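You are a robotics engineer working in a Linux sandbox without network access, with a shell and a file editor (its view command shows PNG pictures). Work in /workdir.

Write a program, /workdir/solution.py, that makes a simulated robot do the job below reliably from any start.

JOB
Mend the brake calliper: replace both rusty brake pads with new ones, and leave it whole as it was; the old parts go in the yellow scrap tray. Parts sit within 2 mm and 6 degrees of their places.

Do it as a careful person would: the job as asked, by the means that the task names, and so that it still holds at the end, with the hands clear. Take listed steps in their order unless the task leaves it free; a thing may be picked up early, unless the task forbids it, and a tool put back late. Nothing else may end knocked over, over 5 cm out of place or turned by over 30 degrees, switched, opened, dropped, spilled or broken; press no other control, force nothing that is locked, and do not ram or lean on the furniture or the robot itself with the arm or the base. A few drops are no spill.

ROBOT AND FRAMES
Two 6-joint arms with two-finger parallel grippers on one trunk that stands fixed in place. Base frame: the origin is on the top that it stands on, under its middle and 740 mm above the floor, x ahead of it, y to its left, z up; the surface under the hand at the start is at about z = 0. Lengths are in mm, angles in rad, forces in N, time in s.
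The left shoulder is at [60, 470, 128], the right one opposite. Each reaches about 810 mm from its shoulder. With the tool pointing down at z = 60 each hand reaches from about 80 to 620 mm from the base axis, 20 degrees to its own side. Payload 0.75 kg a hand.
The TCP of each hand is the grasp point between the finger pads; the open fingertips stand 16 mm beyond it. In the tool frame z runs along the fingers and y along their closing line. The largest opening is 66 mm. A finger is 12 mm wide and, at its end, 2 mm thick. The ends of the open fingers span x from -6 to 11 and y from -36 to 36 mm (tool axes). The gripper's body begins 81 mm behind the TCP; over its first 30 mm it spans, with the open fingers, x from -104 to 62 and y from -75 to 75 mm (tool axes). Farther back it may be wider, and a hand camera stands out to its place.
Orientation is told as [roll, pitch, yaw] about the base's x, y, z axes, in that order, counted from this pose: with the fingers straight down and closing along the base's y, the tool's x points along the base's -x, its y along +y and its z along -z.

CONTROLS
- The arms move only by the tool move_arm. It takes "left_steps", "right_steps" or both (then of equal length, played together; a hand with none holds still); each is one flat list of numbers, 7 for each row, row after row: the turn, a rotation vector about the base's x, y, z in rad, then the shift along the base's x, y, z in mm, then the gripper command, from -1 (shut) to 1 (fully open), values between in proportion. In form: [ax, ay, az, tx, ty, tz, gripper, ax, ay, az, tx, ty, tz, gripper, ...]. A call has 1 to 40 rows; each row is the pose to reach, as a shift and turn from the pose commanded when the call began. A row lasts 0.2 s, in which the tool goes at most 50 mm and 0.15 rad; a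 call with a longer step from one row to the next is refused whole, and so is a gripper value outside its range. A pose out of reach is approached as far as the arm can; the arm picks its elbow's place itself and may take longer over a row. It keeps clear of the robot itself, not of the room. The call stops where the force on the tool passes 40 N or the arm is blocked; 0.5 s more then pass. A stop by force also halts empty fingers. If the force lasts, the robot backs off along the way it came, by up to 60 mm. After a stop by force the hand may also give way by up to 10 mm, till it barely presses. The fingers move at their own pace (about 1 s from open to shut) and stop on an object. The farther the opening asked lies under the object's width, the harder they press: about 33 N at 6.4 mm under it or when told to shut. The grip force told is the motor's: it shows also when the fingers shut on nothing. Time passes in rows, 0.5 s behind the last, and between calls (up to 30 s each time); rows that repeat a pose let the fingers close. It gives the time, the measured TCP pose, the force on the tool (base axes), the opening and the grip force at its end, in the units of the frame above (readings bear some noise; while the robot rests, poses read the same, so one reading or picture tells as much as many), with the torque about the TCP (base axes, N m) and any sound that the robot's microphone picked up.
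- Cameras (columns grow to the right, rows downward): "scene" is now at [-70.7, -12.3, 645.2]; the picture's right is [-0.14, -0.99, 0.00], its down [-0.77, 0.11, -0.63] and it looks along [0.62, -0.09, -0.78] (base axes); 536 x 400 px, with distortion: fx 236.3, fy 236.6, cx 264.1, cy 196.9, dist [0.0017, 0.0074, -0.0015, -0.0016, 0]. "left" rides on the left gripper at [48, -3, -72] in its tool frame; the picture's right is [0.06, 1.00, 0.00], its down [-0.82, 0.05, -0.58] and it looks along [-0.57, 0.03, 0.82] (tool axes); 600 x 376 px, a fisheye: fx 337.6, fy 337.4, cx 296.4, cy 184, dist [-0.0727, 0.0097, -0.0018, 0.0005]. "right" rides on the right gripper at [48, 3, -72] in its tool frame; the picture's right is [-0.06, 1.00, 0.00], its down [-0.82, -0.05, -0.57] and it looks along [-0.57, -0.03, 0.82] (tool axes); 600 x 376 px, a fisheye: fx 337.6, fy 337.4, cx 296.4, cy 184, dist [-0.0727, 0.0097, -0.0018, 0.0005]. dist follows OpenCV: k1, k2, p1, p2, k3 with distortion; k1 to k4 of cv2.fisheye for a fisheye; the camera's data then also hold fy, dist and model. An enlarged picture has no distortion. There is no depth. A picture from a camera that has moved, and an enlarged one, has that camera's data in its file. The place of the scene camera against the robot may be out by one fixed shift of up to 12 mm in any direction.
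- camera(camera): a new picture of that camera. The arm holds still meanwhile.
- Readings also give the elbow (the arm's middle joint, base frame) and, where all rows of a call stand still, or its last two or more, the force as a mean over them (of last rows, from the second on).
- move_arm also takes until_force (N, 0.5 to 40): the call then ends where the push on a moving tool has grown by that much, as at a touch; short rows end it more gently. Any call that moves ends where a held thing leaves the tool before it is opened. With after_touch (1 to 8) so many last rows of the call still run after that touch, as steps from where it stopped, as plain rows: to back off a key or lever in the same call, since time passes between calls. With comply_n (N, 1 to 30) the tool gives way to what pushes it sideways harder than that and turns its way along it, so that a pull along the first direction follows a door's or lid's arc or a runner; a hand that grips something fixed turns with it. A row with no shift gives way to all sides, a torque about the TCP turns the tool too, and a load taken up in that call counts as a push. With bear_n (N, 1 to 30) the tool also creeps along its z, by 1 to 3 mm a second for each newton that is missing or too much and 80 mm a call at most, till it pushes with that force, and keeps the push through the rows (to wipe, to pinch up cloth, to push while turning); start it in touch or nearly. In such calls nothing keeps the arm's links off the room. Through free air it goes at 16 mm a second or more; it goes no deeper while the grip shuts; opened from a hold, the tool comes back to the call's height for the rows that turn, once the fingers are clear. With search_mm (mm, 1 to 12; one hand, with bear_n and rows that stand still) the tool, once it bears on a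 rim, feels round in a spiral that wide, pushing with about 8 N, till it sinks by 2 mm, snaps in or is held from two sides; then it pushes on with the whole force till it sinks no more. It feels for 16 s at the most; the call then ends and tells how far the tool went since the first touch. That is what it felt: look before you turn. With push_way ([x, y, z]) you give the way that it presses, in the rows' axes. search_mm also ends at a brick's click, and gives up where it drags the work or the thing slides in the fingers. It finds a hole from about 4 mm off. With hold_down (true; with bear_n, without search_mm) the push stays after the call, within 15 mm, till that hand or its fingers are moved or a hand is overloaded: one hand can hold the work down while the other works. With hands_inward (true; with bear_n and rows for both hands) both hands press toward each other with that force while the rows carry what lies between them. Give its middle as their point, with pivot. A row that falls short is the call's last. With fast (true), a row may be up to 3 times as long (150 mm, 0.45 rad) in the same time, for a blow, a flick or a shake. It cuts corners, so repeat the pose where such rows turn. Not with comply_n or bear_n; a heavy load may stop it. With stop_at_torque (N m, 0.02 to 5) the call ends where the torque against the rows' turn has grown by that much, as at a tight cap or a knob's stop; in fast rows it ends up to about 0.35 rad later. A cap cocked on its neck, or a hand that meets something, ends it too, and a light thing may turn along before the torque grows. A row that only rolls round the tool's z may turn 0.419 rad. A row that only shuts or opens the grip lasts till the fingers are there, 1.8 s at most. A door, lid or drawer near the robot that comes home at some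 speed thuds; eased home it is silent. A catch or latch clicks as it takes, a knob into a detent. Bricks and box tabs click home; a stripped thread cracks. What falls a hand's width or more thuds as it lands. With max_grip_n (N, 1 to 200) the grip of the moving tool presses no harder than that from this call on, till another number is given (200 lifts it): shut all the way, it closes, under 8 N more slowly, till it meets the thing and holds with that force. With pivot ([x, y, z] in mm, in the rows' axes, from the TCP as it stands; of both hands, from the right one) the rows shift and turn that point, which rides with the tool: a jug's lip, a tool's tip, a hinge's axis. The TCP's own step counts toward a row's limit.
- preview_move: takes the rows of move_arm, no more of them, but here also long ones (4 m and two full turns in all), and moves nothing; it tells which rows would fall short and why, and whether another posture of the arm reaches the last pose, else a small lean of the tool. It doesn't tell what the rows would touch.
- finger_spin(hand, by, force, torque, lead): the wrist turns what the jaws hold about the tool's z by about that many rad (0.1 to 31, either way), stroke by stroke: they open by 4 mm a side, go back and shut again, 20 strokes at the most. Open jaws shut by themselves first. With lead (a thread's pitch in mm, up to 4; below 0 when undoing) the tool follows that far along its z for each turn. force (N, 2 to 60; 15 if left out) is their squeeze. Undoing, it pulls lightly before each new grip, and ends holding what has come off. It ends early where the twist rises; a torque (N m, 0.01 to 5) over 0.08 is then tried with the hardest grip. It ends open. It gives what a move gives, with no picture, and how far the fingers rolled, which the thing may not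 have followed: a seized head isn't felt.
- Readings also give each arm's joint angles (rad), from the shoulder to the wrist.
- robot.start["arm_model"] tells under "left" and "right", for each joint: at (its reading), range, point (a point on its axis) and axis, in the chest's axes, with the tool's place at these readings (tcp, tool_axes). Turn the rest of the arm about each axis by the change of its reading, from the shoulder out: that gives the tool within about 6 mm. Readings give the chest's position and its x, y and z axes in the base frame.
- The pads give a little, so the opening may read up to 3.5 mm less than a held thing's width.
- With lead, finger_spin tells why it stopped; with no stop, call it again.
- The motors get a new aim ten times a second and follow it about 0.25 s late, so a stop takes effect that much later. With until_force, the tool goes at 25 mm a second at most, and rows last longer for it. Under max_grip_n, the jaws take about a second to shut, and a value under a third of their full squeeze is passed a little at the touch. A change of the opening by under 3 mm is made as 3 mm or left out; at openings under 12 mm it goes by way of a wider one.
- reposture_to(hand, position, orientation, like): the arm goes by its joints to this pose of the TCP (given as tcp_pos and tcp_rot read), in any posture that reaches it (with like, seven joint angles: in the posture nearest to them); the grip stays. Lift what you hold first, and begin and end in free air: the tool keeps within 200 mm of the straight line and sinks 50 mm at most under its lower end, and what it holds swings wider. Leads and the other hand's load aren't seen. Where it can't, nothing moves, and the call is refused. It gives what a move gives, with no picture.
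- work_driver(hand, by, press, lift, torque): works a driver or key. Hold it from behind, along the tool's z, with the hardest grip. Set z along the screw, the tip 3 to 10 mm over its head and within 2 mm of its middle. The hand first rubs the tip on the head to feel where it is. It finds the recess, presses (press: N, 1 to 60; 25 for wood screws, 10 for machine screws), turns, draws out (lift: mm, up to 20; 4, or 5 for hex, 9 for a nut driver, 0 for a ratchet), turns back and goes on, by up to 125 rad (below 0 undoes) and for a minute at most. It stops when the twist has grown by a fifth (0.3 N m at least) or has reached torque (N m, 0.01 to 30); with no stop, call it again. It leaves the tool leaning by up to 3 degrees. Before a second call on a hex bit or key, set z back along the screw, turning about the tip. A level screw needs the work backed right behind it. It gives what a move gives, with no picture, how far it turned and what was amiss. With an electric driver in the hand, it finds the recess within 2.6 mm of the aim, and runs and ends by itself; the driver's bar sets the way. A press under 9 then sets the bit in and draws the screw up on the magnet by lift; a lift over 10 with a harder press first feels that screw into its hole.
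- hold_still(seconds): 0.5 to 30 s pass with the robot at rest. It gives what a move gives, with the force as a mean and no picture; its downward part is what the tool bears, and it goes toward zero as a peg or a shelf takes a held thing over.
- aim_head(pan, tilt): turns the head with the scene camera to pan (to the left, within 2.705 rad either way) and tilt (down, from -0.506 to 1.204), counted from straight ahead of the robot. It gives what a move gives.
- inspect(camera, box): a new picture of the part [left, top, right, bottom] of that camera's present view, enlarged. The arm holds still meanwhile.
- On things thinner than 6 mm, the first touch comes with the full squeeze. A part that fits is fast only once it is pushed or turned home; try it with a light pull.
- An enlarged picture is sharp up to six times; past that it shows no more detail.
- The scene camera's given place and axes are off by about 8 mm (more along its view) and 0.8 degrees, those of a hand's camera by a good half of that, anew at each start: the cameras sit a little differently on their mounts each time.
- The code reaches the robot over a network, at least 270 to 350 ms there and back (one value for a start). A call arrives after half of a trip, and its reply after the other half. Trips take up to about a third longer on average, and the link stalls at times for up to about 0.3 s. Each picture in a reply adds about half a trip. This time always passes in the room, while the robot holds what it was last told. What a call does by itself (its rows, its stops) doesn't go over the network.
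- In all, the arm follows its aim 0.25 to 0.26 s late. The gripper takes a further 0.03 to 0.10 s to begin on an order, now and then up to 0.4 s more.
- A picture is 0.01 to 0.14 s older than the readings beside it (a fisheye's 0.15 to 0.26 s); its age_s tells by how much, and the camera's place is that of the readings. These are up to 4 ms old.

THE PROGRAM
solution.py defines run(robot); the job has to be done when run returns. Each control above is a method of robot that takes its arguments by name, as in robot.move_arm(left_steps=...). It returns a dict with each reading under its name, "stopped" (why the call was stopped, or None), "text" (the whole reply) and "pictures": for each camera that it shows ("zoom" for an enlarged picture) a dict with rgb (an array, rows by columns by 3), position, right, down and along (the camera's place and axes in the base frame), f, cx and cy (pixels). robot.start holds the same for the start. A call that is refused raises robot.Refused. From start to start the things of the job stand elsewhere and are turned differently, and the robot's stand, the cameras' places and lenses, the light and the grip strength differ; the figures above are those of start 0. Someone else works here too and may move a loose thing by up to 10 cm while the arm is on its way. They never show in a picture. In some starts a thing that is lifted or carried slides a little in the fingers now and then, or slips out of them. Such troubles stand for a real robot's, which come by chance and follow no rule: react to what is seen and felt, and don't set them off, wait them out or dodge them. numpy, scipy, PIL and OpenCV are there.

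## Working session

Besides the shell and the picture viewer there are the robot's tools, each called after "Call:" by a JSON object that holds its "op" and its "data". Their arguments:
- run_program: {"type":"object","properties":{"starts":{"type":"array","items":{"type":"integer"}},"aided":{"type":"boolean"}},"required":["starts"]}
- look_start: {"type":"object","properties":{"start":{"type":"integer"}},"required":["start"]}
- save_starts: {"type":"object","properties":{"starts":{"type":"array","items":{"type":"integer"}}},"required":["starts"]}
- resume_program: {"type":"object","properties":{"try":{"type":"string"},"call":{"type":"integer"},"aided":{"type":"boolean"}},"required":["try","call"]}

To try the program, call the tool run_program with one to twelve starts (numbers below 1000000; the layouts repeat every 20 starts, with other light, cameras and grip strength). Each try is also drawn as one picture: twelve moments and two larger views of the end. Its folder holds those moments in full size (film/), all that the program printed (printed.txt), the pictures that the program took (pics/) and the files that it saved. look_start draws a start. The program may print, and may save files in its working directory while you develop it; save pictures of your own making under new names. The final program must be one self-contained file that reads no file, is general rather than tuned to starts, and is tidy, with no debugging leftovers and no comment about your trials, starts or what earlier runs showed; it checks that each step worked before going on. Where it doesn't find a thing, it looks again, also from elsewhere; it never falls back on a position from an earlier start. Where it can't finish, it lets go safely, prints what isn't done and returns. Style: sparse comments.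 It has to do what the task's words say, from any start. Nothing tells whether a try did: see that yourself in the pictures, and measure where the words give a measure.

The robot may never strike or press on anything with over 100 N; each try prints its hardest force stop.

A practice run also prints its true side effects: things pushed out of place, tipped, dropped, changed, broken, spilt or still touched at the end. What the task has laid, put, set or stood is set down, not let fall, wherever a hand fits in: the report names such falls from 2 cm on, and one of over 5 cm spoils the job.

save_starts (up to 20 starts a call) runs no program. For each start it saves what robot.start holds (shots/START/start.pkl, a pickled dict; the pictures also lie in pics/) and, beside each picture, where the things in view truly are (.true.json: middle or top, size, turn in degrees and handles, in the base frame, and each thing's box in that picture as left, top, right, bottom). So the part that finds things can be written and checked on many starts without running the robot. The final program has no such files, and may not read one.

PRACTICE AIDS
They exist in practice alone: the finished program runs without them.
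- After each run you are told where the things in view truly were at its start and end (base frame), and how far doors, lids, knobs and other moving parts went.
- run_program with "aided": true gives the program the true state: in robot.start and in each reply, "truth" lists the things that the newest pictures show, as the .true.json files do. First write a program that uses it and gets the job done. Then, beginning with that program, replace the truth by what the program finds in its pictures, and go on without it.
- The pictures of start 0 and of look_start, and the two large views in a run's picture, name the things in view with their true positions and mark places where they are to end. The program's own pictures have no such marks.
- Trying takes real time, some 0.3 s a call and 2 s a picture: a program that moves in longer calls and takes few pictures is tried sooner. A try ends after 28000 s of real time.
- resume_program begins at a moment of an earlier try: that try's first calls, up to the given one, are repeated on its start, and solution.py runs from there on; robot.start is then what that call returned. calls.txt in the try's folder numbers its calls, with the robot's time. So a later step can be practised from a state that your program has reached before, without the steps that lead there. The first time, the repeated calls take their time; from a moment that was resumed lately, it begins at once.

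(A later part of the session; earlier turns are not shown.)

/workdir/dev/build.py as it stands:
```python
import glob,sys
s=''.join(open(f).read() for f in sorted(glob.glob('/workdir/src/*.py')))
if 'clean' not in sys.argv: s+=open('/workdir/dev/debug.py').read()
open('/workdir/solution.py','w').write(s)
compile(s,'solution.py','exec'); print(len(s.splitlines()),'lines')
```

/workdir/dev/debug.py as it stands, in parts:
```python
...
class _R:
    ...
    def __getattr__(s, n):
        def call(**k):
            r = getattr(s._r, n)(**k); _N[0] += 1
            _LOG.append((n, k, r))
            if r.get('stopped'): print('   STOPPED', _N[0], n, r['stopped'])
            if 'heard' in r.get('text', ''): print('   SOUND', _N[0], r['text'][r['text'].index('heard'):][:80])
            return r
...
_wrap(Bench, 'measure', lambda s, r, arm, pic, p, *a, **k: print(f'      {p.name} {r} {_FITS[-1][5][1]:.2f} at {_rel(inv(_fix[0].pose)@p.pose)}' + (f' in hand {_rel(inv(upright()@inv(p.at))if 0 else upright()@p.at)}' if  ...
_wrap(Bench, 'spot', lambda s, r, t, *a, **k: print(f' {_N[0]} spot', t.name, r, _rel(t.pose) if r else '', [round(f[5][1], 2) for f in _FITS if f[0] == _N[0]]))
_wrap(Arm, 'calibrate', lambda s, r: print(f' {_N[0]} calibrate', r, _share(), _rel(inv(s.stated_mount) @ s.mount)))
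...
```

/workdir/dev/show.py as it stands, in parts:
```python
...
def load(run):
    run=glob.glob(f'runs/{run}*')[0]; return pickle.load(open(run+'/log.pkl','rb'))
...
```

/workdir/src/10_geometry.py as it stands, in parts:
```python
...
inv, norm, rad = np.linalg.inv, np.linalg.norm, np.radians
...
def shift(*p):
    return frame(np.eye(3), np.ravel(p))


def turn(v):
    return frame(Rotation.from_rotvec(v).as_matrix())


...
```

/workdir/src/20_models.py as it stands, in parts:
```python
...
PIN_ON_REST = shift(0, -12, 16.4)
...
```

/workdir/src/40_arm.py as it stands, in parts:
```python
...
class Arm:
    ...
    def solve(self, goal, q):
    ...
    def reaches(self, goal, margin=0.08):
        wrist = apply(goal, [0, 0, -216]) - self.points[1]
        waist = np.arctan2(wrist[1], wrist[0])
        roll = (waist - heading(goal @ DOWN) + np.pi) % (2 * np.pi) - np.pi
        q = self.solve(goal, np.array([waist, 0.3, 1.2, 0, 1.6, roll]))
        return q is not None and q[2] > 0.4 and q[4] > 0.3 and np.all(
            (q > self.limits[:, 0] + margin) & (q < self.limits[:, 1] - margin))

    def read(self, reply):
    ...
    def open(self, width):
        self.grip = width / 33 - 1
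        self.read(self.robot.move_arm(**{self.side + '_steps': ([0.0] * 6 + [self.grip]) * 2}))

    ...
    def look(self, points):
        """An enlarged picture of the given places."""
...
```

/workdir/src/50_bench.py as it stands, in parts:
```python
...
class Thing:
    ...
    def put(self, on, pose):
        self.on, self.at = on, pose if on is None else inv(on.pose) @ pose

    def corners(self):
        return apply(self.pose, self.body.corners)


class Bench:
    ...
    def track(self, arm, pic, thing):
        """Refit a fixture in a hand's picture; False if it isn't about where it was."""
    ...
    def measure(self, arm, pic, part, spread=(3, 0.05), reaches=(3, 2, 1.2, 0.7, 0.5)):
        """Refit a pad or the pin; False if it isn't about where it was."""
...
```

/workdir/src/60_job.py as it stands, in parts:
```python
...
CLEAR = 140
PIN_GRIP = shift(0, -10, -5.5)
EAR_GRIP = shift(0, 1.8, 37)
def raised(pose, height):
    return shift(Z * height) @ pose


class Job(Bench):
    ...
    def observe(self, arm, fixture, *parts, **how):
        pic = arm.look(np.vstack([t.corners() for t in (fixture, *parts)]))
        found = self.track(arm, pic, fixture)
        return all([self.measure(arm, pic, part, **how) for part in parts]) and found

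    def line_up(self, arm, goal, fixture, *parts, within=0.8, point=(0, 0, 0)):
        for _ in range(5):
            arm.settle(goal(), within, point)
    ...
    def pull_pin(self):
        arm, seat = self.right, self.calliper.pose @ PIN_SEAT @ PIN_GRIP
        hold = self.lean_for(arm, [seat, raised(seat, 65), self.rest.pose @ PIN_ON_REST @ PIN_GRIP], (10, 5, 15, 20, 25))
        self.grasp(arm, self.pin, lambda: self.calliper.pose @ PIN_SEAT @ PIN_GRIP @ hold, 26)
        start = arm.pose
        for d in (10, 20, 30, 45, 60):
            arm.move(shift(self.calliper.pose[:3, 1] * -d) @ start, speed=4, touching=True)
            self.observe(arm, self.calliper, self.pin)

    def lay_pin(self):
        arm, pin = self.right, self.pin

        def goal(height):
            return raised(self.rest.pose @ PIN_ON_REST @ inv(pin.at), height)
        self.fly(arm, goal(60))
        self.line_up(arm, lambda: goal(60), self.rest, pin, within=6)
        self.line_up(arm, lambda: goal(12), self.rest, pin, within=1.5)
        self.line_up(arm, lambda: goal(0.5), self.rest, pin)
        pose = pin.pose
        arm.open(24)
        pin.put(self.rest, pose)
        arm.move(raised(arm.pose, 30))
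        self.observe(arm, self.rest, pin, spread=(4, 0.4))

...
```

View /tmp/m.png

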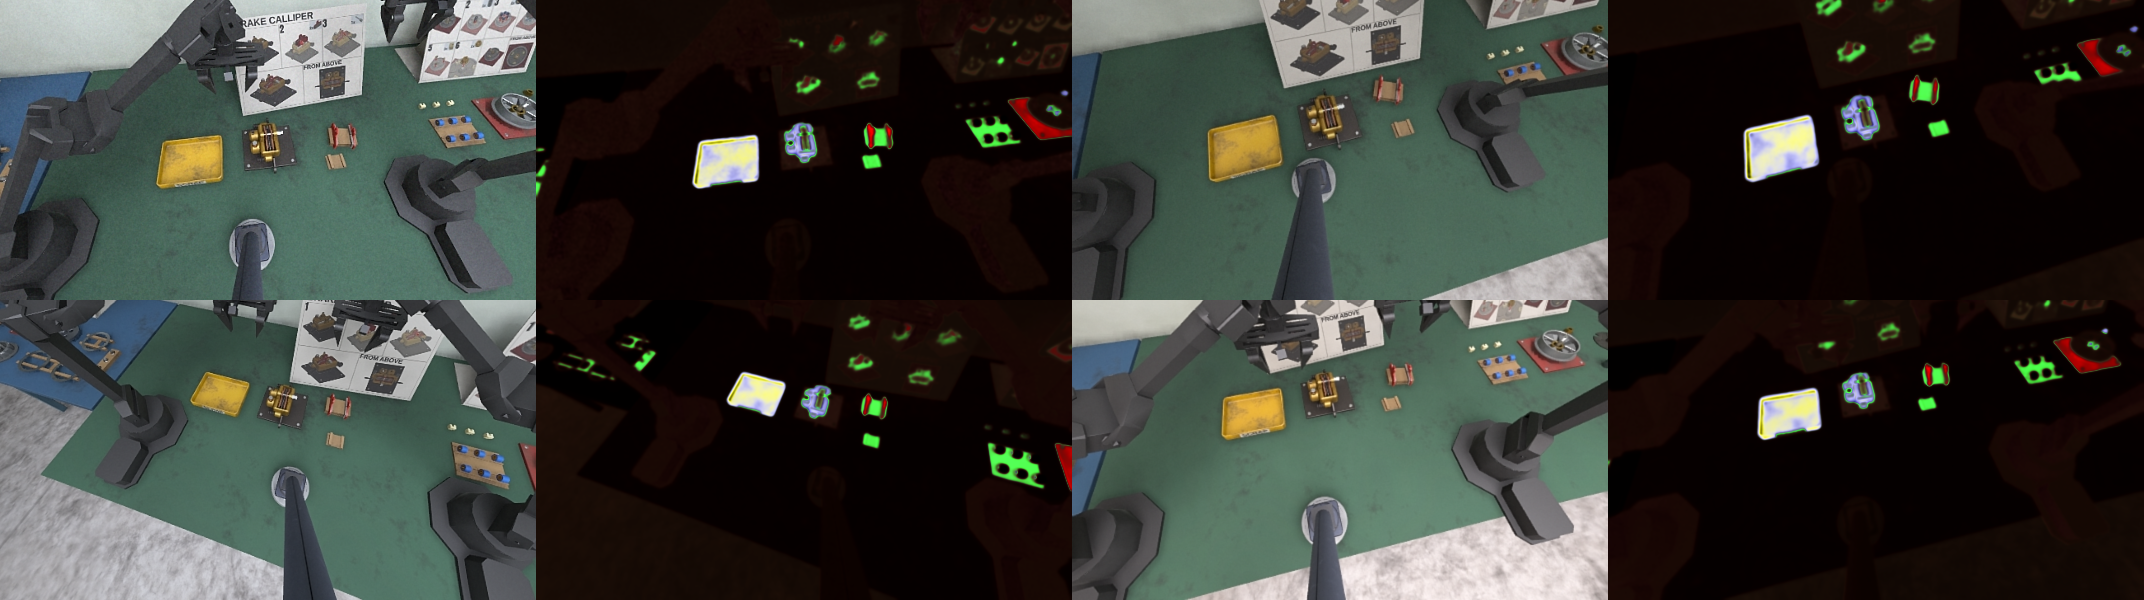

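```bash
cd /workdir && python3 dev/show.py 008 4 0.7 6,10,16,22,34,44,56,59
```

```text
(no output)
```

View /tmp/m.png

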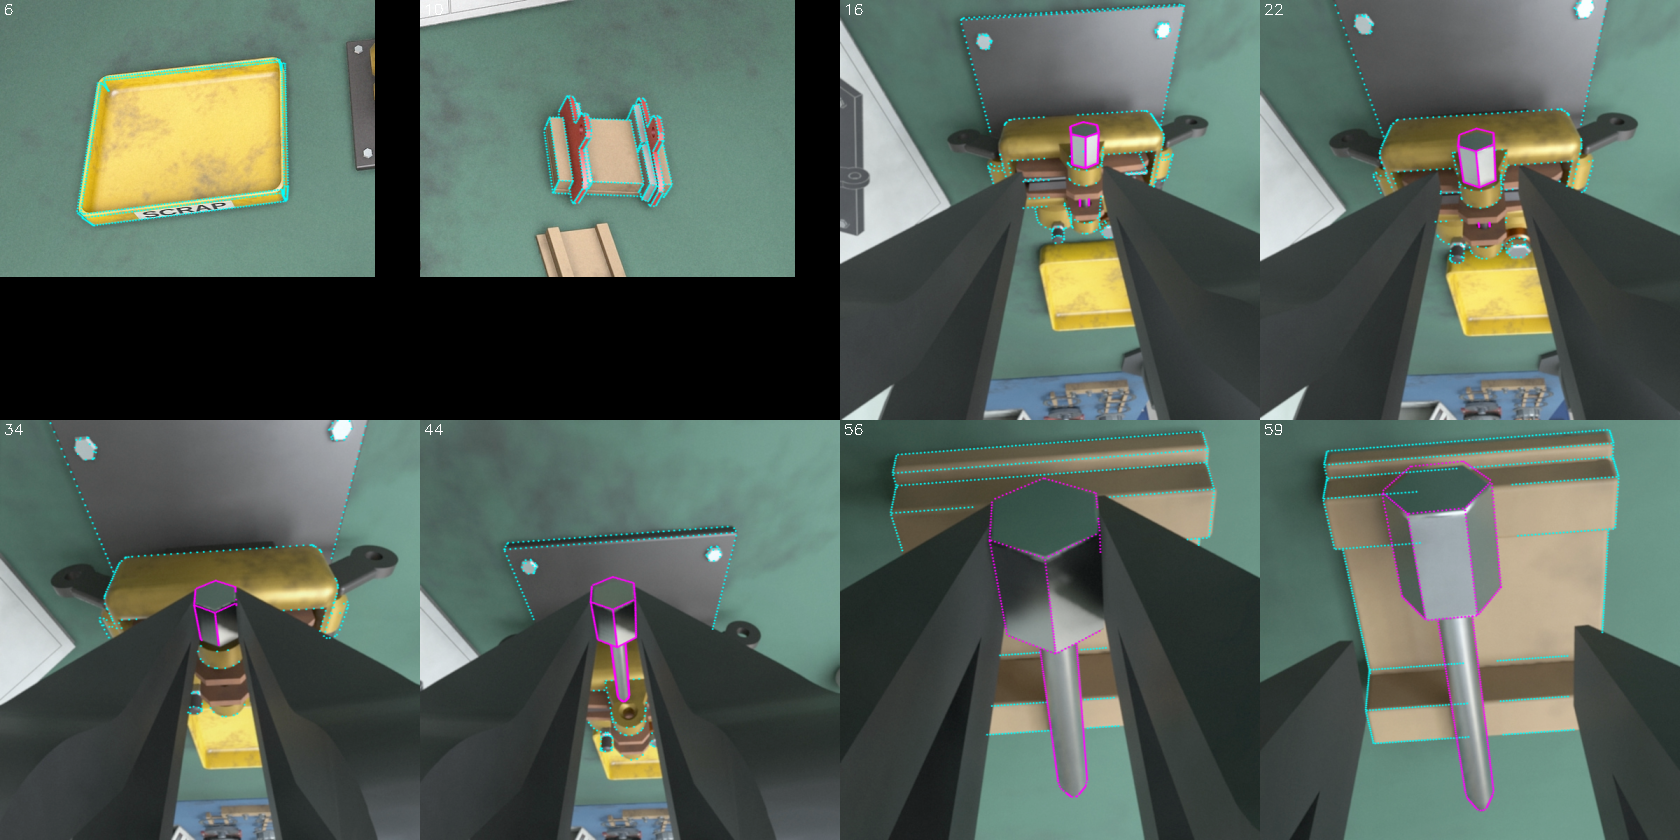

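```bash
cd /workdir && python3 - <<'E'
s=open('src/40_arm.py').read()
s=s.replace("q = self.solve(goal, np.array([waist, 0.3, 1.2, 0, 1.6, roll]))","q = self.solve(goal, np.array([-self.outward * waist, 0.3, 1.2, 0, 1.6, -self.outward * roll]))")
open('src/40_arm.py','w').write(s)
s=open('src/60_job.py').read()
s=s.replace('''        pic = arm.look(np.vstack([t.corners() for t in (fixture, *parts)]))
        found = self.track(arm, pic, fixture)
        return all([self.measure(arm, pic, part, **how) for part in parts]) and found
''','''        pic = arm.look(np.vstack([t.corners() for t in (fixture, *parts)]))
        found = [self.track(arm, pic, fixture)]
        for part in parts:
            found.append(self.measure(arm, arm.look(part.corners()) if part is self.pin else pic, part, **how))
        return all(found)
''')
s=s.replace('''        for d in (10, 20, 30, 45, 60):''','''        for d in (30, 60):''')
s=s.replace('''            return raised(self.rest.pose @ PIN_ON_REST @ inv(pin.at), height)''','''            return raised(self.rest.pose @ PIN_ON_REST @ turn(Y * 0.1) @ inv(pin.at), height)''')
s=s.replace('''        pin.put(self.rest, pose)
''','''        pin.put(self.rest, pose @ shift(2.8, 0, -0.7) @ turn(Y * (np.pi / 6 - 0.1)))
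''')
s=s.replace("PIN_GRIP = shift(0, -10, -5.5)","PIN_GRIP = shift(0, -10, -4.7)")
open('src/60_job.py','w').write(s)
s=open('dev/debug.py').read()
s=s.replace("[round(f[5][1], 2) for f","[round(float(f[5][1]), 2) for f")
s=s.replace("""if 'heard' in r.get('text', ''): print('   SOUND', _N[0], r['text'][r['text'].index('heard'):][:80])""","""if 'heard' in r: print('   SOUND', _N[0], r['heard'])""")
open('dev/debug.py','w').write(s)
E
python3 dev/build.py
```

```text
943 lines
```

Call:
{"op": "run_program", "data": {"starts": [0]}}

```text
start 0: the program ran to its end; ended at 373 s after 324 calls; force stops 2, the hardest at 40 N; side effects: none; picture: runs/009_start0/film.png
truly, at the start (base frame, mm): new brake pad middle [249.0, -272.0, 31.0], turned 81.0 degrees; new brake pad middle [241.0, -319.0, 31.0], turned -99.0 degrees; pad pin middle [245.0, -77.0, 81.0], turned -90.0 degrees; rusty brake pad middle [245.0, -64.0, 66.0], turned 90.0 degrees; rusty brake pad middle [245.0, -76.0, 66.0], turned -90.0 degrees; yellow scrap tray top [225.0, 150.0, 4.0], turned -90.0 degrees; scrap tray middle [225.0, 150.0, 14.0], turned -90.0 degrees; leaflet middle [478.0, -204.0, 133.0], turned -85.0 degrees; pad stand middle [245.0, -296.0, 10.0], turned -99.0 degrees; pin rest middle [175.0, -256.0, 7.0], turned -90.0 degrees; slide guide middle [324.0, -600.0, 9.0], turned 0.0 degrees; roller weight middle [254.0, -616.0, 16.0], turned -180.0 degrees; roller weight middle [197.0, -616.0, 16.0], turned 0.0 degrees; slide guide middle [324.0, -650.0, 9.0], turned 0.0 degrees; roller weight middle [254.0, -660.0, 16.0], turned -180.0 degrees; roller weight middle [197.0, -660.0, 16.0], turned 0.0 degrees
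truly, at the end (base frame, mm): new brake pad middle [246.0, -63.0, 66.0], turned 90.0 degrees; new brake pad middle [245.0, -76.0, 66.0], turned -90.0 degrees; pad pin middle [245.0, -88.0, 81.0], turned -179.0 degrees; rusty brake pad middle [226.0, 106.0, 8.0], turned 21.0 degrees; rusty brake pad middle [225.0, 180.0, 8.0], turned -111.0 degrees; yellow scrap tray top [225.0, 150.0, 4.0], turned -90.0 degrees; pad stand middle [244.0, -298.0, 10.0], turned -99.0 degrees; slide guide middle [324.0, -600.0, 9.0], turned 0.0 degrees; roller weight middle [254.0, -616.0, 16.0], turned -180.0 degrees; pin rest middle [173.0, -255.0, 7.0], turned -90.0 degrees; spring bolt middle [235.0, 635.0, 15.0], turned -90.0 degrees; spring bolt middle [275.0, 635.0, 15.0], turned -90.0 degrees; roller weight middle [197.0, -616.0, 16.0], turned 0.0 degrees; spring bolt middle [195.0, 635.0, 15.0], turned -90.0 degrees; bolt block middle [215.0, 635.0, 8.0], turned -90.0 degrees; spring bolt middle [155.0, 635.0, 15.0], turned -90.0 degrees
-2.1 -5.  -0.8] w 12.3 lag [-1.9  9.7 -4.1 -2.  -2.4  5.5]
      pad pin True 0.54 at [ -0.1 -72.7  80.9] [0.  0.1 0.4] in hand [-0.3 12.3  2.1] [-8.5 29.9 -2.7]
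 292 r calliper True 0.63 tip [  1.9 -84.5  77.1] F [-1.4 -2.1 -0.5] w 12.3 lag [ 4.5  0.7 -5.1 -2.   0.3  2.6]
      pad pin True 0.55 at [ -0.3 -73.   80.3] [0.1 0.1 0.3] in hand [-0.3 11.9  2.1] [-8.4 29.9 -2.5]
 296 r calliper True 0.63 tip [  2.1 -85.3  78. ] F [-1.1 -3.4 -1.4] w 12.3 lag [ 4.5  1.5 -5.  -0.3 -3.  -4.5]
      pad pin True 0.62 at [  0.2 -73.9  81.3] [-0.3  0.2 -0.4] in hand [-0.  11.8  2. ] [-8.7 30.  -2.7]
 299 r calliper True 0.70 tip [  2.9 -74.   76.4] F [-0.4 -6.  -0.9] w 12.3 lag [ 7.9  5.6 -4.6 -4.9 -1.7  5.9]
      pad pin True 0.62 at [  0.6 -62.6  79.8] [-0.5  0.3 -0.5] in hand [-0.3 11.9  2.4] [-9.1 30.1 -2.9]
 302 r calliper True 0.68 tip [  2.7 -63.8  75.8] F [ 0.2 -5.5 -0.2] w 12.3 lag [ 6.2  5.3 -5.5 -2.8  0.4  3.5]
      pad pin True 0.52 at [  0.4 -51.9  79.2] [0.4 0.7 0.1] in hand [-0.2 12.5  2.1] [-8.6 30.7 -2.8]
 305 r calliper True 0.64 tip [  3.6 -59.3  74.9] F [ -1.6 -11.6   1.3] w 12.3 lag [ 12.3  11.1 -16.7  -4.9   3.5   5.5]
      pad pin True 0.54 at [  1.4 -47.8  78.4] [0.2 0.9 0.1] in hand [-0.  12.   2.4] [-7.7 31.4 -2.4]
 308 r calliper True 0.72 tip [  4.8 -58.9  73. ] F [ -7.3 -24.6   5.3] w 12.3 lag [ 19.8  16.4 -28.  -13.7 -20.    8.2]
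      pad pin True 0.54 at [  2.3 -47.9  77.4] [ 0.7  1.1 -0.1] in hand [-0.  11.4  4. ] [-4.8 32.1 -1.4]
 311 r calliper True 0.64 tip [  6.2 -45.4  71.3] F [ -2.  -13.4   0. ] w 11.0 lag [ 19.4  10.7 -26.5  -7.7  -8.4   3.9]
      pad pin False 0.19 at [  3.9 -34.2  75.2] [-1.3  0.4 -1.6] in hand [-0.  11.4  4. ] [-4.8 32.1 -1.4]
 314 r calliper True 0.62 tip [  7.2 -42.2  69.6] F [ -2.8 -19.9   0.6] w 10.1 lag [ 20.9   9.5 -30.2  -7.1 -26.6  -5.3]
      pad pin False 0.11 at [  4.9 -30.9  73.4] [-2.4  0.2 -1.9] in hand [-0.  11.4  4. ] [-4.8 32.1 -1.4]
 317 r calliper True 0.76 tip [  7.9 -34.5  68.5] F [ -5.  -25.7   1.4] w 9.0 lag [ 22.8   5.6 -27.1 -11.3 -30.9   2.9]
      pad pin False 0.24 at [  5.6 -23.2  72.2] [-3.   0.4 -1.8] in hand [-0.  11.4  4. ] [-4.8 32.1 -1.4]
 322 r calliper True 0.67 tip [  5.5 -33.5 105.8] F [ 0.4  0.2 -5.6] w 26.2 lag [  1.8 -10.   -6.5  -2.    3.    1. ]
      pad pin False 0.29 at [  5.1 -23.3  72. ] [-3.   0.5 -1.8]
      new pad True 0.53 at [  0.1 -11.3  40. ] [-2.4 -0.7 -0.1]
      new pad False 0.02 at [ 0.9 15.3 57.2] [   0.8    2.7 -179.8]
calls 324 pictures 119
```

```bash
cd /workdir && sed -n '/== take_out/,$p' runs/009_start0/printed.txt | cut -c1-150 | head -175
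```

```text
== take_out 60
 62 l calliper True 0.19 0.53 tip [ -7.7  10.6 125.2] F [0.2 0.5 2.4] w 33.0 lag [ 3.9 -3.2 -6.   2.  -3.   1.1]
      rusty pad True 0.74 at [-0.1 10.3 39.7] [  0.8  -1.6 179.7]
 69 l calliper True 0.56 0.56 tip [-0.   8.3 97.8] F [  5.6 -14.6   2. ] w 33.0 lag [ 4.  -2.2 -6.5  1.9  3.  -5.5]
      rusty pad True 0.75 at [-0.2 10.3 39.8] [  0.8  -1.8 179.8]
 74 l calliper True 0.48 0.48 tip [-0.1  7.3 77. ] F [-4.9 12.5 -1.2] w 33.0 lag [-2.9  6.5  0.1 -2.  -1.6  5.5]
      rusty pad True 0.72 at [-0.2 10.5 39.8] [  0.7  -2.3 179.6]
 76 l calliper True 0.46 0.47 tip [-0.3  7.2 77.2] F [-4.9  8.8 -0.5] w 19.6 lag [-2.9  6.5  0.1 -2.  -1.6  5.5]
      rusty pad True 0.68 at [-0.6 10.6 40.1] [  0.8  -2.1 179.7] in hand [  0.2  -9.7 -35.9] [-11.2  -0.3  -0.2]
 78 l calliper True 0.49 0.50 tip [ 0.2  6.8 90.6] F [-3.1  8.8 -3.4] w 19.6 lag [ -3.  -13.9  12.7   1.8 -15.    3.1]
      rusty pad True 0.54 at [ 0.3 10.1 53.2] [  0.4  -2.9 179.7] in hand [ -0.2  -9.5 -36.3] [-11.5  -0.2  -0.1]
 80 l calliper True 0.48 0.48 tip [  0.4   6.3 106.8] F [-1.2  4.6 -5.1] w 19.6 lag [ -4.2 -18.3   7.    5.3  -5.1   0.1]
      rusty pad True 0.55 at [ 0.1  9.7 69. ] [  0.4  -3.7 179.8] in hand [  0.2  -9.7 -36.6] [-12.   -0.2  -0.1]
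 82 l calliper True 0.55 0.55 tip [  0.8   4.8 141.9] F [-5.8 15.1 -4.9] w 19.6 lag [-4.4 -6.9 17.   2.8 -5.5  2.9]
      rusty pad True 0.79 at [  0.6   7.7 104.6] [  0.2  -2.5 179.9] in hand [  0.2  -9.5 -36.2] [-11.8  -0.1   0.1]
== scrap 82
 84 l scrap tray True 0.19 0.52 tip [ 11.   -9.  126.3] F [-1.  -1.2  1.9] w 19.6 lag [-4.5 10.   6.5  1.5 -3.  -5.5]
      rusty pad True 0.55 at [11.2 -7.7 87.9] [   0.8   -2.1 -179.6] in hand [  0.3  -9.9 -37.1] [-11.6  -0.2  -0. ]
 86 l scrap tray True 0.47 0.46 tip [  0.4 -12.7 111.2] F [ 1.3 -0.3  1.1] w 19.6 lag [ 4.5 10.   3.7 -2.   0.1  4.7]
      rusty pad False 0.40 at [  0.2 -10.4  72.8] [  -0.1   -0.  -179.9] in hand [  0.3  -9.9 -37.1] [-11.6  -0.2  -0. ]
 88 l scrap tray True 0.44 0.45 tip [ -0.2 -35.   59.3] F [-2.7  8.1 -1.3] w 19.6 lag [ 4.5 10.  -6.5 -2.   3.   5.5]
      rusty pad True 0.63 at [-0.1 -9.5 31.9] [  -0.4   61.  -169.2] in hand [ -0.1  -9.8 -36.1] [-11.8  -0.3   0. ]
 97 l scrap tray True 0.50 0.51 tip [ -2.  -30.8  78.7] F [-0.8 -0.1 -3.9] w 33.7 lag [ 4.3 -5.1 -6.5 -2.   3.  -5.5]
== take_out 97
 99 l calliper True 0.13 0.58 tip [ -1.5  -9.1 117.1] F [  5.4 -16.6   4.2] w 33.7 lag [ -4.5 -10.    6.5   2.    3.   -5.5]
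      rusty pad True 0.63 at [ -0.1 -10.8  40.3] [-1.9  0.2  0.2]
 101 l calliper True 0.64 tip [ -1.8  -8.5 125.3] F [ 2.2 -7.8 -1.7] w 33.7 lag [ -4.5 -10.    6.5   2.   -3.   -2. ]
      rusty pad True 0.68 at [ -0.2 -10.8  40.7] [-2.   0.2  0.2]
 107 l calliper True 0.59 0.59 tip [ 1.6 -6.6 98.6] F [-4.1 11.3 -1.4] w 33.7 lag [ 4.5  9.8 -6.5  2.   3.   5.5]
      rusty pad True 0.68 at [ -0.1 -10.7  40. ] [-1.5  0.2  0.1]
 109 l calliper True 0.56 0.56 tip [ 0.4 -8.4 76.7] F [ 0.7 -2.1  3.4] w 33.7 lag [ 3.  10.   4.1  2.   2.5 -4.6]
      rusty pad True 0.56 at [ -0.1 -10.6  39.9] [-1.2  0.1 -0.1]
 111 l calliper True 0.57 0.57 tip [-0.3 -7.7 76.4] F [-1.   3.1  1.2] w 19.6 lag [ 3.  10.   4.1  2.   2.5 -4.6]
      rusty pad True 0.53 at [ -0.  -10.6  39.8] [-1.2  0.1 -0.1] in hand [ -0.2  -3.6 -36.5] [   0.5  -13.8 -179.4]
 113 l calliper True 0.54 0.54 tip [ 0.1 -8.4 86.7] F [-2.2  9.5 -4.8] w 19.6 lag [ 3.6 -9.8  3.5  0.9 -4.5  3. ]
      rusty pad False 0.41 at [  0.3 -11.2  50.2] [-1.1  0.2 -0.2] in hand [ -0.2  -3.6 -36.5] [   0.5  -13.8 -179.4]
 115 l calliper True 0.51 0.53 tip [ -0.   -8.9 108. ] F [-3.2  8.1 -4.7] w 19.6 lag [  4.3 -13.8   5.2  -1.2  -2.5   6.1]
      rusty pad False 0.43 at [  0.3 -11.9  71.5] [-1.3  0.1 -0.1] in hand [ -0.2  -3.6 -36.5] [   0.5  -13.8 -179.4]
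 117 l calliper True 0.61 tip [  0.3  -9.8 136.2] F [-5.9 15.9 -6.3] w 19.6 lag [ 4.2 -8.1 19.2 -1.5 -9.9 -2.3]
      rusty pad True 0.50 at [  0.3 -12.8  99.9] [-1.3  0.2  0.4] in hand [  0.1  -3.3 -36.3] [   0.5  -13.3 -179.3]
== scrap 117
 120 l scrap tray True 0.60 0.40 tip [ -0.3  54.9 110.3] F [ 0.3 -0.8  2.8] w 19.6 lag [-2.9  8.9  6.5 -2.  -3.   5.5]
      rusty pad False 0.35 at [-0.4 52.7 73.8] [-0.1  0.2 -0.7] in hand [  0.1  -3.3 -36.3] [   0.5  -13.3 -179.3]
 122 l scrap tray True 0.51 0.54 tip [ 0.7 31.1 61.3] F [-2.9  7.  -0.4] w 19.6 lag [ 4.5  9.2 -6.5 -2.   3.   5.5]
      rusty pad False 0.44 at [ 0.6 53.  32.2] [40.4  0.5 -0.7] in hand [  0.1  -3.3 -36.3] [   0.5  -13.3 -179.3]
 127 l scrap tray True 0.45 0.46 tip [ 0.3 32.1 97. ] F [ 0.2  1.2 -3.7] w 33.7 lag [  2.7 -10.   -1.7  -2.   -2.8  -5.5]
== fit_pad 128
 130 r pad stand True 0.03 0.82 tip [12.5 27.8 93.3] F [0.3 0.4 3.5] w 31.9 lag [ 3.9  9.1  6.5  2.  -3.  -5.5]
      new pad True 0.78 at [ 0.  29.4  6.4] [ -0.   -5.1 179.9]
 132 r pad stand True 0.83 tip [ 0.9 25.5 93.8] F [5.4 3.1 0. ] w 31.9 lag [  4.5 -10.    6.5   2.   -3.    5.1]
      new pad True 0.79 at [-0.  29.4  6.4] [   0.     4.9 -179.9]
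 134 r pad stand True 0.85 tip [-0.9 25.5 65.6] F [0.7 0.  2.5] w 31.9 lag [ 4.5 10.   3.6 -2.  -1.7 -3.3]
      new pad True 0.81 at [ 0.1 29.4  6.2] [   0.1    4.9 -179.9]
 139 r pad stand True 0.82 tip [-0.6 25.3 42.2] F [-0.4  0.9 -4.8] w 31.9 lag [ -4.5 -10.   -6.5   2.    0.1  -3.3]
      new pad True 0.77 at [ 0.1 29.1  6.4] [   0.1    4.6 -179.9]
 146 r pad stand True 0.83 tip [ 0.3 24.8 43. ] F [ 1.1  0.3 -4.8] w 31.9 lag [  4.5 -10.   -5.3   2.   -3.   -5.5]
      new pad True 0.78 at [ 0.2 29.2  6.2] [  -0.     4.6 -179.9]
 148 r pad stand True 0.99 tip [ 0.6 26.7 43.6] F [ 0.6  1.6 -0.1] w 19.6 lag [  4.5 -10.   -5.3   2.   -3.   -5.5]
      new pad True 0.73 at [ 0.1 29.5  6.5] [  -0.1    5.  -179.9] in hand [ -0.4  -3.8 -37. ] [   0.1  -11.  -178.7]
 150 r pad stand True 0.89 tip [ 0.1 25.7 72.7] F [ 1.  -0.2 -5.1] w 19.6 lag [  3.6 -10.   -6.5   2.   -0.2   3.6]
      new pad True 0.75 at [-0.2 28.1 35.6] [  -0.4    4.1 -179.7] in hand [ -0.1  -4.  -36.9] [  -0.2  -11.3 -178.6]
 158 r calliper True 0.69 tip [  1.7   6.5 137.8] F [ 0.4 -0.1  1.8] w 19.6 lag [-4.5 10.   5.3  2.  -0.6 -5.5]
      new pad True 0.74 at [  1.7   7.6 100.7] [ -0.4  -0.  179.5] in hand [ -0.2  -3.5 -36.9] [   0.   -11.2 -178.7]
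 164 r calliper True 0.66 tip [ -0.5   9.8 107.5] F [-0.9 -1.6 -4.7] w 19.6 lag [-4.5 -9.1 -3.2  2.  -3.   5.5]
      new pad True 0.71 at [-0.6 10.5 70.4] [  -0.    -0.5 -179.8] in hand [ -0.1  -3.8 -36.9] [  -0.1  -11.3 -178.7]
   STOPPED 176 move_arm stopped in row 1 (right hand): the force on the tool passed its limit at 40 N (the readings are from after the stop); the comm
 177 r calliper True 0.57 0.57 tip [-0.1 10.8 94.2] F [1.5 2.3 3.3] w 19.4 lag [0. 0. 0. 0. 0. 0.]
      new pad False 0.10 at [-0.  11.8 57.1] [   0.4    0.2 -179.8] in hand [ -0.1  -3.8 -36.9] [  -0.1  -11.3 -178.7]
 187 r calliper True 0.59 0.58 tip [ 0.  10.9 94. ] F [-1.   2.  20.7] w 19.6 lag [-4.5 10.   6.5  2.  -0.8 -5.5]
      new pad False 0.15 at [ 0.1 12.  56.9] [ -0.3  -0.5 179.8] in hand [ -0.1  -3.8 -36.9] [  -0.1  -11.3 -178.7]
 196 r calliper True 0.55 0.55 tip [ 0.4 10.7 93.9] F [-0.1  2.5 35.4] w 19.4 lag [-4.5 10.   6.5 -1.2 -3.  -0. ]
      new pad False 0.22 at [ 0.4 11.6 56.9] [ -0.2  -0.2 179.8] in hand [ -0.1  -3.8 -36.9] [  -0.1  -11.3 -178.7]
 202 r calliper True 0.56 0.55 tip [ 0.6  9.9 93.8] F [-4.4 -7.8 31.9] w 19.6 lag [ 4.5 10.   1.8 -1.2  1.5 -3.6]
      new pad False 0.11 at [ 0.6 10.8 56.7] [ -0.2  -0.1 179.9] in hand [ -0.1  -3.8 -36.9] [  -0.1  -11.3 -178.7]
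   STOPPED 204 move_arm stopped in row 1 (right hand): the force on the tool passed its limit at 40 N (the readings are from after the stop); the comm
 205 r calliper True 0.56 0.56 tip [ 0.5  9.5 94. ] F [1.9 1.4 3.8] w 19.4 lag [0. 0. 0. 0. 0. 0.]
      new pad False 0.11 at [ 0.7 10.3 56.9] [ -0.5   0.1 180. ] in hand [ -0.1  -3.8 -36.9] [  -0.1  -11.3 -178.7]
 207 r calliper True 0.60 tip [ 0.6 13.3 94.3] F [-1.7 -3.5 26.6] w 19.6 lag [ -1.7  40.3  26.5  -3.4 -22.6  -2. ]
      new pad False 0.29 at [ 0.9 15.3 57.2] [   0.8    2.7 -179.8] in hand [ -0.1  -3.8 -36.9] [  -0.1  -11.3 -178.7]
 210 r calliper True 0.50 0.50 tip [  1.1  13.5 120.2] F [ 0.2  0.1 -4.1] w 30.6 lag [ -0.8 -10.   -3.7  -2.   -2.1   5.5]
      new pad False 0.00 at [ 0.9 15.3 57.2] [   0.8    2.7 -179.8]
== fit_pad 210
 213 r pad stand True 0.89 tip [  1.9 -24.4  92.4] F [-0.3 -1.2  2.2] w 30.6 lag [ 4.5  8.8  1.7 -2.   3.   5.5]
      new pad True 0.97 at [  0.1 -29.2   6.1] [-3.  -0.1 -0. ]
 215 r pad stand True 0.84 tip [  0.2 -25.6  65.6] F [ 0.1 -0.4  3.5] w 30.6 lag [ 4.5  9.   6.5 -0.7 -3.  -2.3]
      new pad True 0.90 at [  0.1 -29.2   6.1] [-3.  -0.1 -0.1]
 218 r pad stand True 0.81 tip [ -0.  -24.9  42.6] F [ 3.6  1.7 -1.7] w 30.6 lag [ 0.8 -5.9 -2.8  0.3  3.   5.5]
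      new pad True 0.93 at [  0.2 -29.2   6. ] [-3.1 -0.1 -0.1]
 220 r pad stand True 0.71 tip [ -0.3 -25.3  42.6] F [ 0.1 -2.6 -1. ] w 19.6 lag [ 0.8 -5.9 -2.8  0.3  3.   5.5]
      new pad True 0.84 at [ -0.7 -29.5   6.1] [-3.1 -0.1 -0.1] in hand [ -0.4 -10.5 -35.2] [-13.1   0.   -0.3]
 222 r pad stand True 0.91 tip [ -1.4 -25.1  71.9] F [ 1.4 -0.9 -5.7] w 19.6 lag [ -0.1 -10.   -6.5  -2.    3.    5.5]
      new pad True 0.87 at [ -1.5 -29.7  35. ] [-3.2  0.   0.2] in hand [ -0.2 -11.  -35.5] [-13.3   0.1  -0.4]
 226 r calliper True 0.62 tip [  0.   -7.2 134.2] F [-1.4  0.3 -5.2] w 19.6 lag [ -4.5 -10.   -5.5  -0.4  -3.   -3.4]
      new pad True 0.72 at [-0.4 -9.8 97.3] [-0.4  0.3  0. ] in hand [ -0.3 -10.7 -35.3] [-13.4   0.1  -0.4]
 234 r calliper True 0.57 0.58 tip [ -0.4  -9.1 106.5] F [ 1.   1.9 -2.6] w 19.6 lag [ 2.6 -2.7 -3.7 -2.   3.   4.7]
      new pad True 0.52 at [ -0.3 -12.   69.3] [-0.7  0.2  0.5] in hand [ -0.  -11.4 -35.5] [-14.    0.3  -0.1]
 237 r calliper True 0.55 0.54 tip [ -0.2  -8.5 106.9] F [ 4.7  8.1 -0.2] w 19.6 lag [ 2.6 -7.7  2.2  1.7  1.7 -5.5]
      new pad True 0.54 at [ -0.5 -10.4  69.8] [ 0.2  0.  -0.4] in hand [ -0.5 -10.9 -35.5] [-14.    0.3  -0.1]
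 240 r calliper True 0.59 0.62 tip [ 0.2 -8.6 92.2] F [-0.1 -1.8  0.8] w 19.6 lag [ 1.2 10.   1.3 -2.   1.5  5.5]
      new pad True 0.60 at [ -0.  -11.   54.5] [0.6 0.1 0.1] in hand [ -0.4 -11.6 -36. ] [-13.6   0.3  -0.1]
 242 r calliper True 0.58 0.58 tip [ 0.2 -8.2 76.5] F [-1.  -2.8  4.2] w 19.6 lag [ 5.7 11.6  7.4 -4.1 -6.   7.4]
      new pad True 0.57 at [ -0.2 -11.   40.2] [ 0.6  0.1 -0. ] in hand [ -0.5 -11.3 -34.6] [-13.1   0.4  -0.2]
 245 r calliper True 0.57 0.57 tip [  0.6  -9.7 102.8] F [ 0.1  0.2 -5.3] w 29.7 lag [  4.5 -10.   -6.5  -2.   -2.4   5.5]
      new pad True 0.59 at [ -0.1 -11.   40. ] [-2.3  0.1  0. ]
== fit_pin 245
 248 r pin rest True 0.66 tip [  2.3 -22.5  62.3] F [-0.7  1.3  3.1] w 23.5 lag [ 3.5 10.   3.4 -2.  -0.5  3.7]
      pad pin True 0.76 at [  2.4 -13.   16.6] [ 0.7 29.9  0.6]
 251 r pin rest True 0.67 tip [  1.7 -24.1  33.8] F [0.7 1.  2.7] w 23.5 lag [ 4.5 10.   2.5 -2.  -1.6  5.5]
      pad pin True 0.69 at [  2.4 -12.9  17.2] [ 0.3 29.8  0.4]
 256 r pin rest True 0.65 tip [  1.4 -24.   12. ] F [-3.9 -6.2  8.4] w 23.1 lag [ 4.  10.  -6.5 -2.  -2.   5.5]
      pad pin True 0.72 at [  2.5 -13.8  17.1] [ 0.7 29.8  0.8]
 259 r pin rest True 0.66 tip [  4.5 -23.7  11.9] F [-2.1 -4.3  4.8] w 12.3 lag [ 4.  10.  -6.5 -2.  -2.   5.5]
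      pad pin True 0.62 at [  4.4 -12.9  16.8] [ 1.2 30.3 -0.1] in hand [ 0.  11.4  2.8] [-8.8 30.4 -3.2]
 262 r pin rest True 0.74 tip [  3.6 -26.5  31.9] F [ 1.  -1.8 -6.4] w 12.3 lag [ 3.9 -6.5 -6.5  1.9 -3.   2.2]
      pad pin True 0.55 at [  3.4 -14.4  35.8] [ 1.3 31.6 -0.1] in hand [-0.1 12.6  1.7] [-8.3 31.6 -3.1]
 268 r calliper True 0.54 0.55 tip [  0.6 -92.9  75.1] F [ 1.   1.6 -3.7] w 12.3 lag [  4.5 -10.   -6.    2.    2.3   5.5]
      pad pin True 0.68 at [ -1.4 -81.5  79.1] [-0.5 -1.8  0.7] in hand [ 0.8 12.   2.7] [-8.5 29.7 -3.1]
 271 r calliper True 0.59 0.60 tip [  1.3 -93.   76.4] F [-0.8  0.7 -5. ] w 12.3 lag [-4.5 -8.3 -6.5  2.   3.  -5.5]
      pad pin True 0.69 at [ -1.  -81.5  80.1] [0.  0.1 0.5] in hand [ 0.1 12.1  2.5] [-8.6 30.  -3. ]
 282 r calliper True 0.65 tip [  2.3 -84.5  77.6] F [-2.1 -5.  -0.8] w 12.3 lag [-1.9  9.7 -4.1 -2.  -2.4  5.5]
      pad pin True 0.54 at [ -0.1 -72.7  80.9] [0.  0.1 0.4] in hand [-0.3 12.3  2.1] [-8.5 29.9 -2.7]
 292 r calliper True 0.63 tip [  1.9 -84.5  77.1] F [-1.4 -2.1 -0.5] w 12.3 lag [ 4.5  0.7 -5.1 -2.   0.3  2.6]
      pad pin True 0.55 at [ -0.3 -73.   80.3] [0.1 0.1 0.3] in hand [-0.3 11.9  2.1] [-8.4 29.9 -2.5]
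 296 r calliper True 0.63 tip [  2.1 -85.3  78. ] F [-1.1 -3.4 -1.4] w 12.3 lag [ 4.5  1.5 -5.  -0.3 -3.  -4.5]
      pad pin True 0.62 at [  0.2 -73.9  81.3] [-0.3  0.2 -0.4] in hand [-0.  11.8  2. ] [-8.7 30.  -2.7]
 299 r calliper True 0.70 tip [  2.9 -74.   76.4] F [-0.4 -6.  -0.9] w 12.3 lag [ 7.9  5.6 -4.6 -4.9 -1.7  5.9]
      pad pin True 0.62 at [  0.6 -62.6  79.8] [-0.5  0.3 -0.5] in hand [-0.3 11.9  2.4] [-9.1 30.1 -2.9]
 302 r calliper True 0.68 tip [  2.7 -63.8  75.8] F [ 0.2 -5.5 -0.2] w 12.3 lag [ 6.2  5.3 -5.5 -2.8  0.4  3.5]
      pad pin True 0.52 at [  0.4 -51.9  79.2] [0.4 0.7 0.1] in hand [-0.2 12.5  2.1] [-8.6 30.7 -2.8]
 305 r calliper True 0.64 tip [  3.6 -59.3  74.9] F [ -1.6 -11.6   1.3] w 12.3 lag [ 12.3  11.1 -16.7  -4.9   3.5   5.5]
      pad pin True 0.54 at [  1.4 -47.8  78.4] [0.2 0.9 0.1] in hand [-0.  12.   2.4] [-7.7 31.4 -2.4]
 308 r calliper True 0.72 tip [  4.8 -58.9  73. ] F [ -7.3 -24.6   5.3] w 12.3 lag [ 19.8  16.4 -28.  -13.7 -20.    8.2]
      pad pin True 0.54 at [  2.3 -47.9  77.4] [ 0.7  1.1 -0.1] in hand [-0.  11.4  4. ] [-4.8 32.1 -1.4]
 311 r calliper True 0.64 tip [  6.2 -45.4  71.3] F [ -2.  -13.4   0. ] w 11.0 lag [ 19.4  10.7 -26.5  -7.7  -8.4   3.9]
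      pad pin False 0.19 at [  3.9 -34.2  75.2] [-1.3  0.4 -1.6] in hand [-0.  11.4  4. ] [-4.8 32.1 -1.4]
 314 r calliper True 0.62 tip [  7.2 -42.2  69.6] F [ -2.8 -19.9   0.6] w 10.1 lag [ 20.9   9.5 -30.2  -7.1 -26.6  -5.3]
      pad pin False 0.11 at [  4.9 -30.9  73.4] [-2.4  0.2 -1.9] in hand [-0.  11.4  4. ] [-4.8 32.1 -1.4]
 317 r calliper True 0.76 tip [  7.9 -34.5  68.5] F [ -5.  -25.7   1.4] w 9.0 lag [ 22.8   5.6 -27.1 -11.3 -30.9   2.9]
      pad pin False 0.24 at [  5.6 -23.2  72.2] [-3.   0.4 -1.8] in hand [-0.  11.4  4. ] [-4.8 32.1 -1.4]
 322 r calliper True 0.67 tip [  5.5 -33.5 105.8] F [ 0.4  0.2 -5.6] w 26.2 lag [  1.8 -10.   -6.5  -2.    3.    1. ]
      pad pin False 0.29 at [  5.1 -23.3  72. ] [-3.   0.5 -1.8]
      new pad True 0.53 at [  0.1 -11.3  40. ] [-2.4 -0.7 -0.1]
      new pad False 0.02 at [ 0.9 15.3 57.2] [   0.8    2.7 -179.8]
calls 324 pictures 119
```

```bash
cd /workdir && python3 dev/show.py 009 3 0.9 158,164,177,207,210,237; python3 - <<'E'
import pickle
D=pickle.load(open('/workdir/runs/009_start0/log.pkl','rb'))
print(D['log'][175][2]['stopped'])
for i in range(164,177):
    n,k,r=D['log'][i]
    if n=='move_arm': print(i+1,[round(x,3) for x in k['right_steps'][-7:]],r['right_tcp_pos'],r['right_wrist_force'])
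E
```

```text
stopped in row 1 (right hand): the force on the tool passed its limit at 40 N (the readings are from after the stop); the commanded pose is now the measured one
165 [-0.022, 0.009, 0.007, -0.664, -2.727, -27.212, -1.0] [238.0, -44.1, 118.5] [-0.2, 0.9, 13.1]
166 [-0.021, 0.004, -0.008, 0.579, -2.706, -8.88, -1.0] [237.9, -44.1, 118.4] [-0.7, -2.7, 17.0]
167 [-0.025, 0.006, -0.001, 0.49, -3.107, -8.839, -1.0] [237.7, -44.0, 115.5] [-2.4, -3.7, 20.4]
168 [-0.018, 0.005, -0.002, 0.893, -2.768, -5.867, -1.0] [237.6, -44.8, 111.9] [-3.3, -2.9, 21.6]
169 [-0.008, 0.001, -0.003, 1.018, -1.919, -2.299, -1.0] [237.6, -44.9, 111.9] [0.3, 2.7, 28.4]
170 [-0.008, 0.001, -0.003, 1.019, -1.819, -2.3, -1.0] [237.6, -44.9, 111.8] [-2.8, 0.1, 27.1]
171 [-0.008, 0.001, -0.003, 1.02, -1.818, -2.2, -1.0] [237.7, -45.3, 111.7] [-0.8, 3.5, 30.4]
172 [-0.003, -0.001, 0.004, 1.038, -1.172, -2.07, -1.0] [237.7, -45.4, 111.6] [-3.8, 0.7, 28.0]
173 [-0.004, -0.0, 0.001, 0.925, -1.315, -2.016, -1.0] [237.8, -45.6, 111.6] [-1.6, 1.5, 34.3]
174 [-0.004, 0.003, 0.001, 0.724, -1.066, -2.013, -1.0] [237.8, -45.5, 111.5] [-3.2, 3.2, 37.6]
175 [-0.004, 0.002, 0.001, 0.787, -1.193, -1.915, -1.0] [237.9, -45.6, 111.5] [-4.2, 0.6, 34.2]
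176 [-0.004, 0.002, -0.001, 0.724, -1.109, -1.917, -1.0] [238.4, -45.7, 111.9] [1.5, 2.3, 3.3]
```

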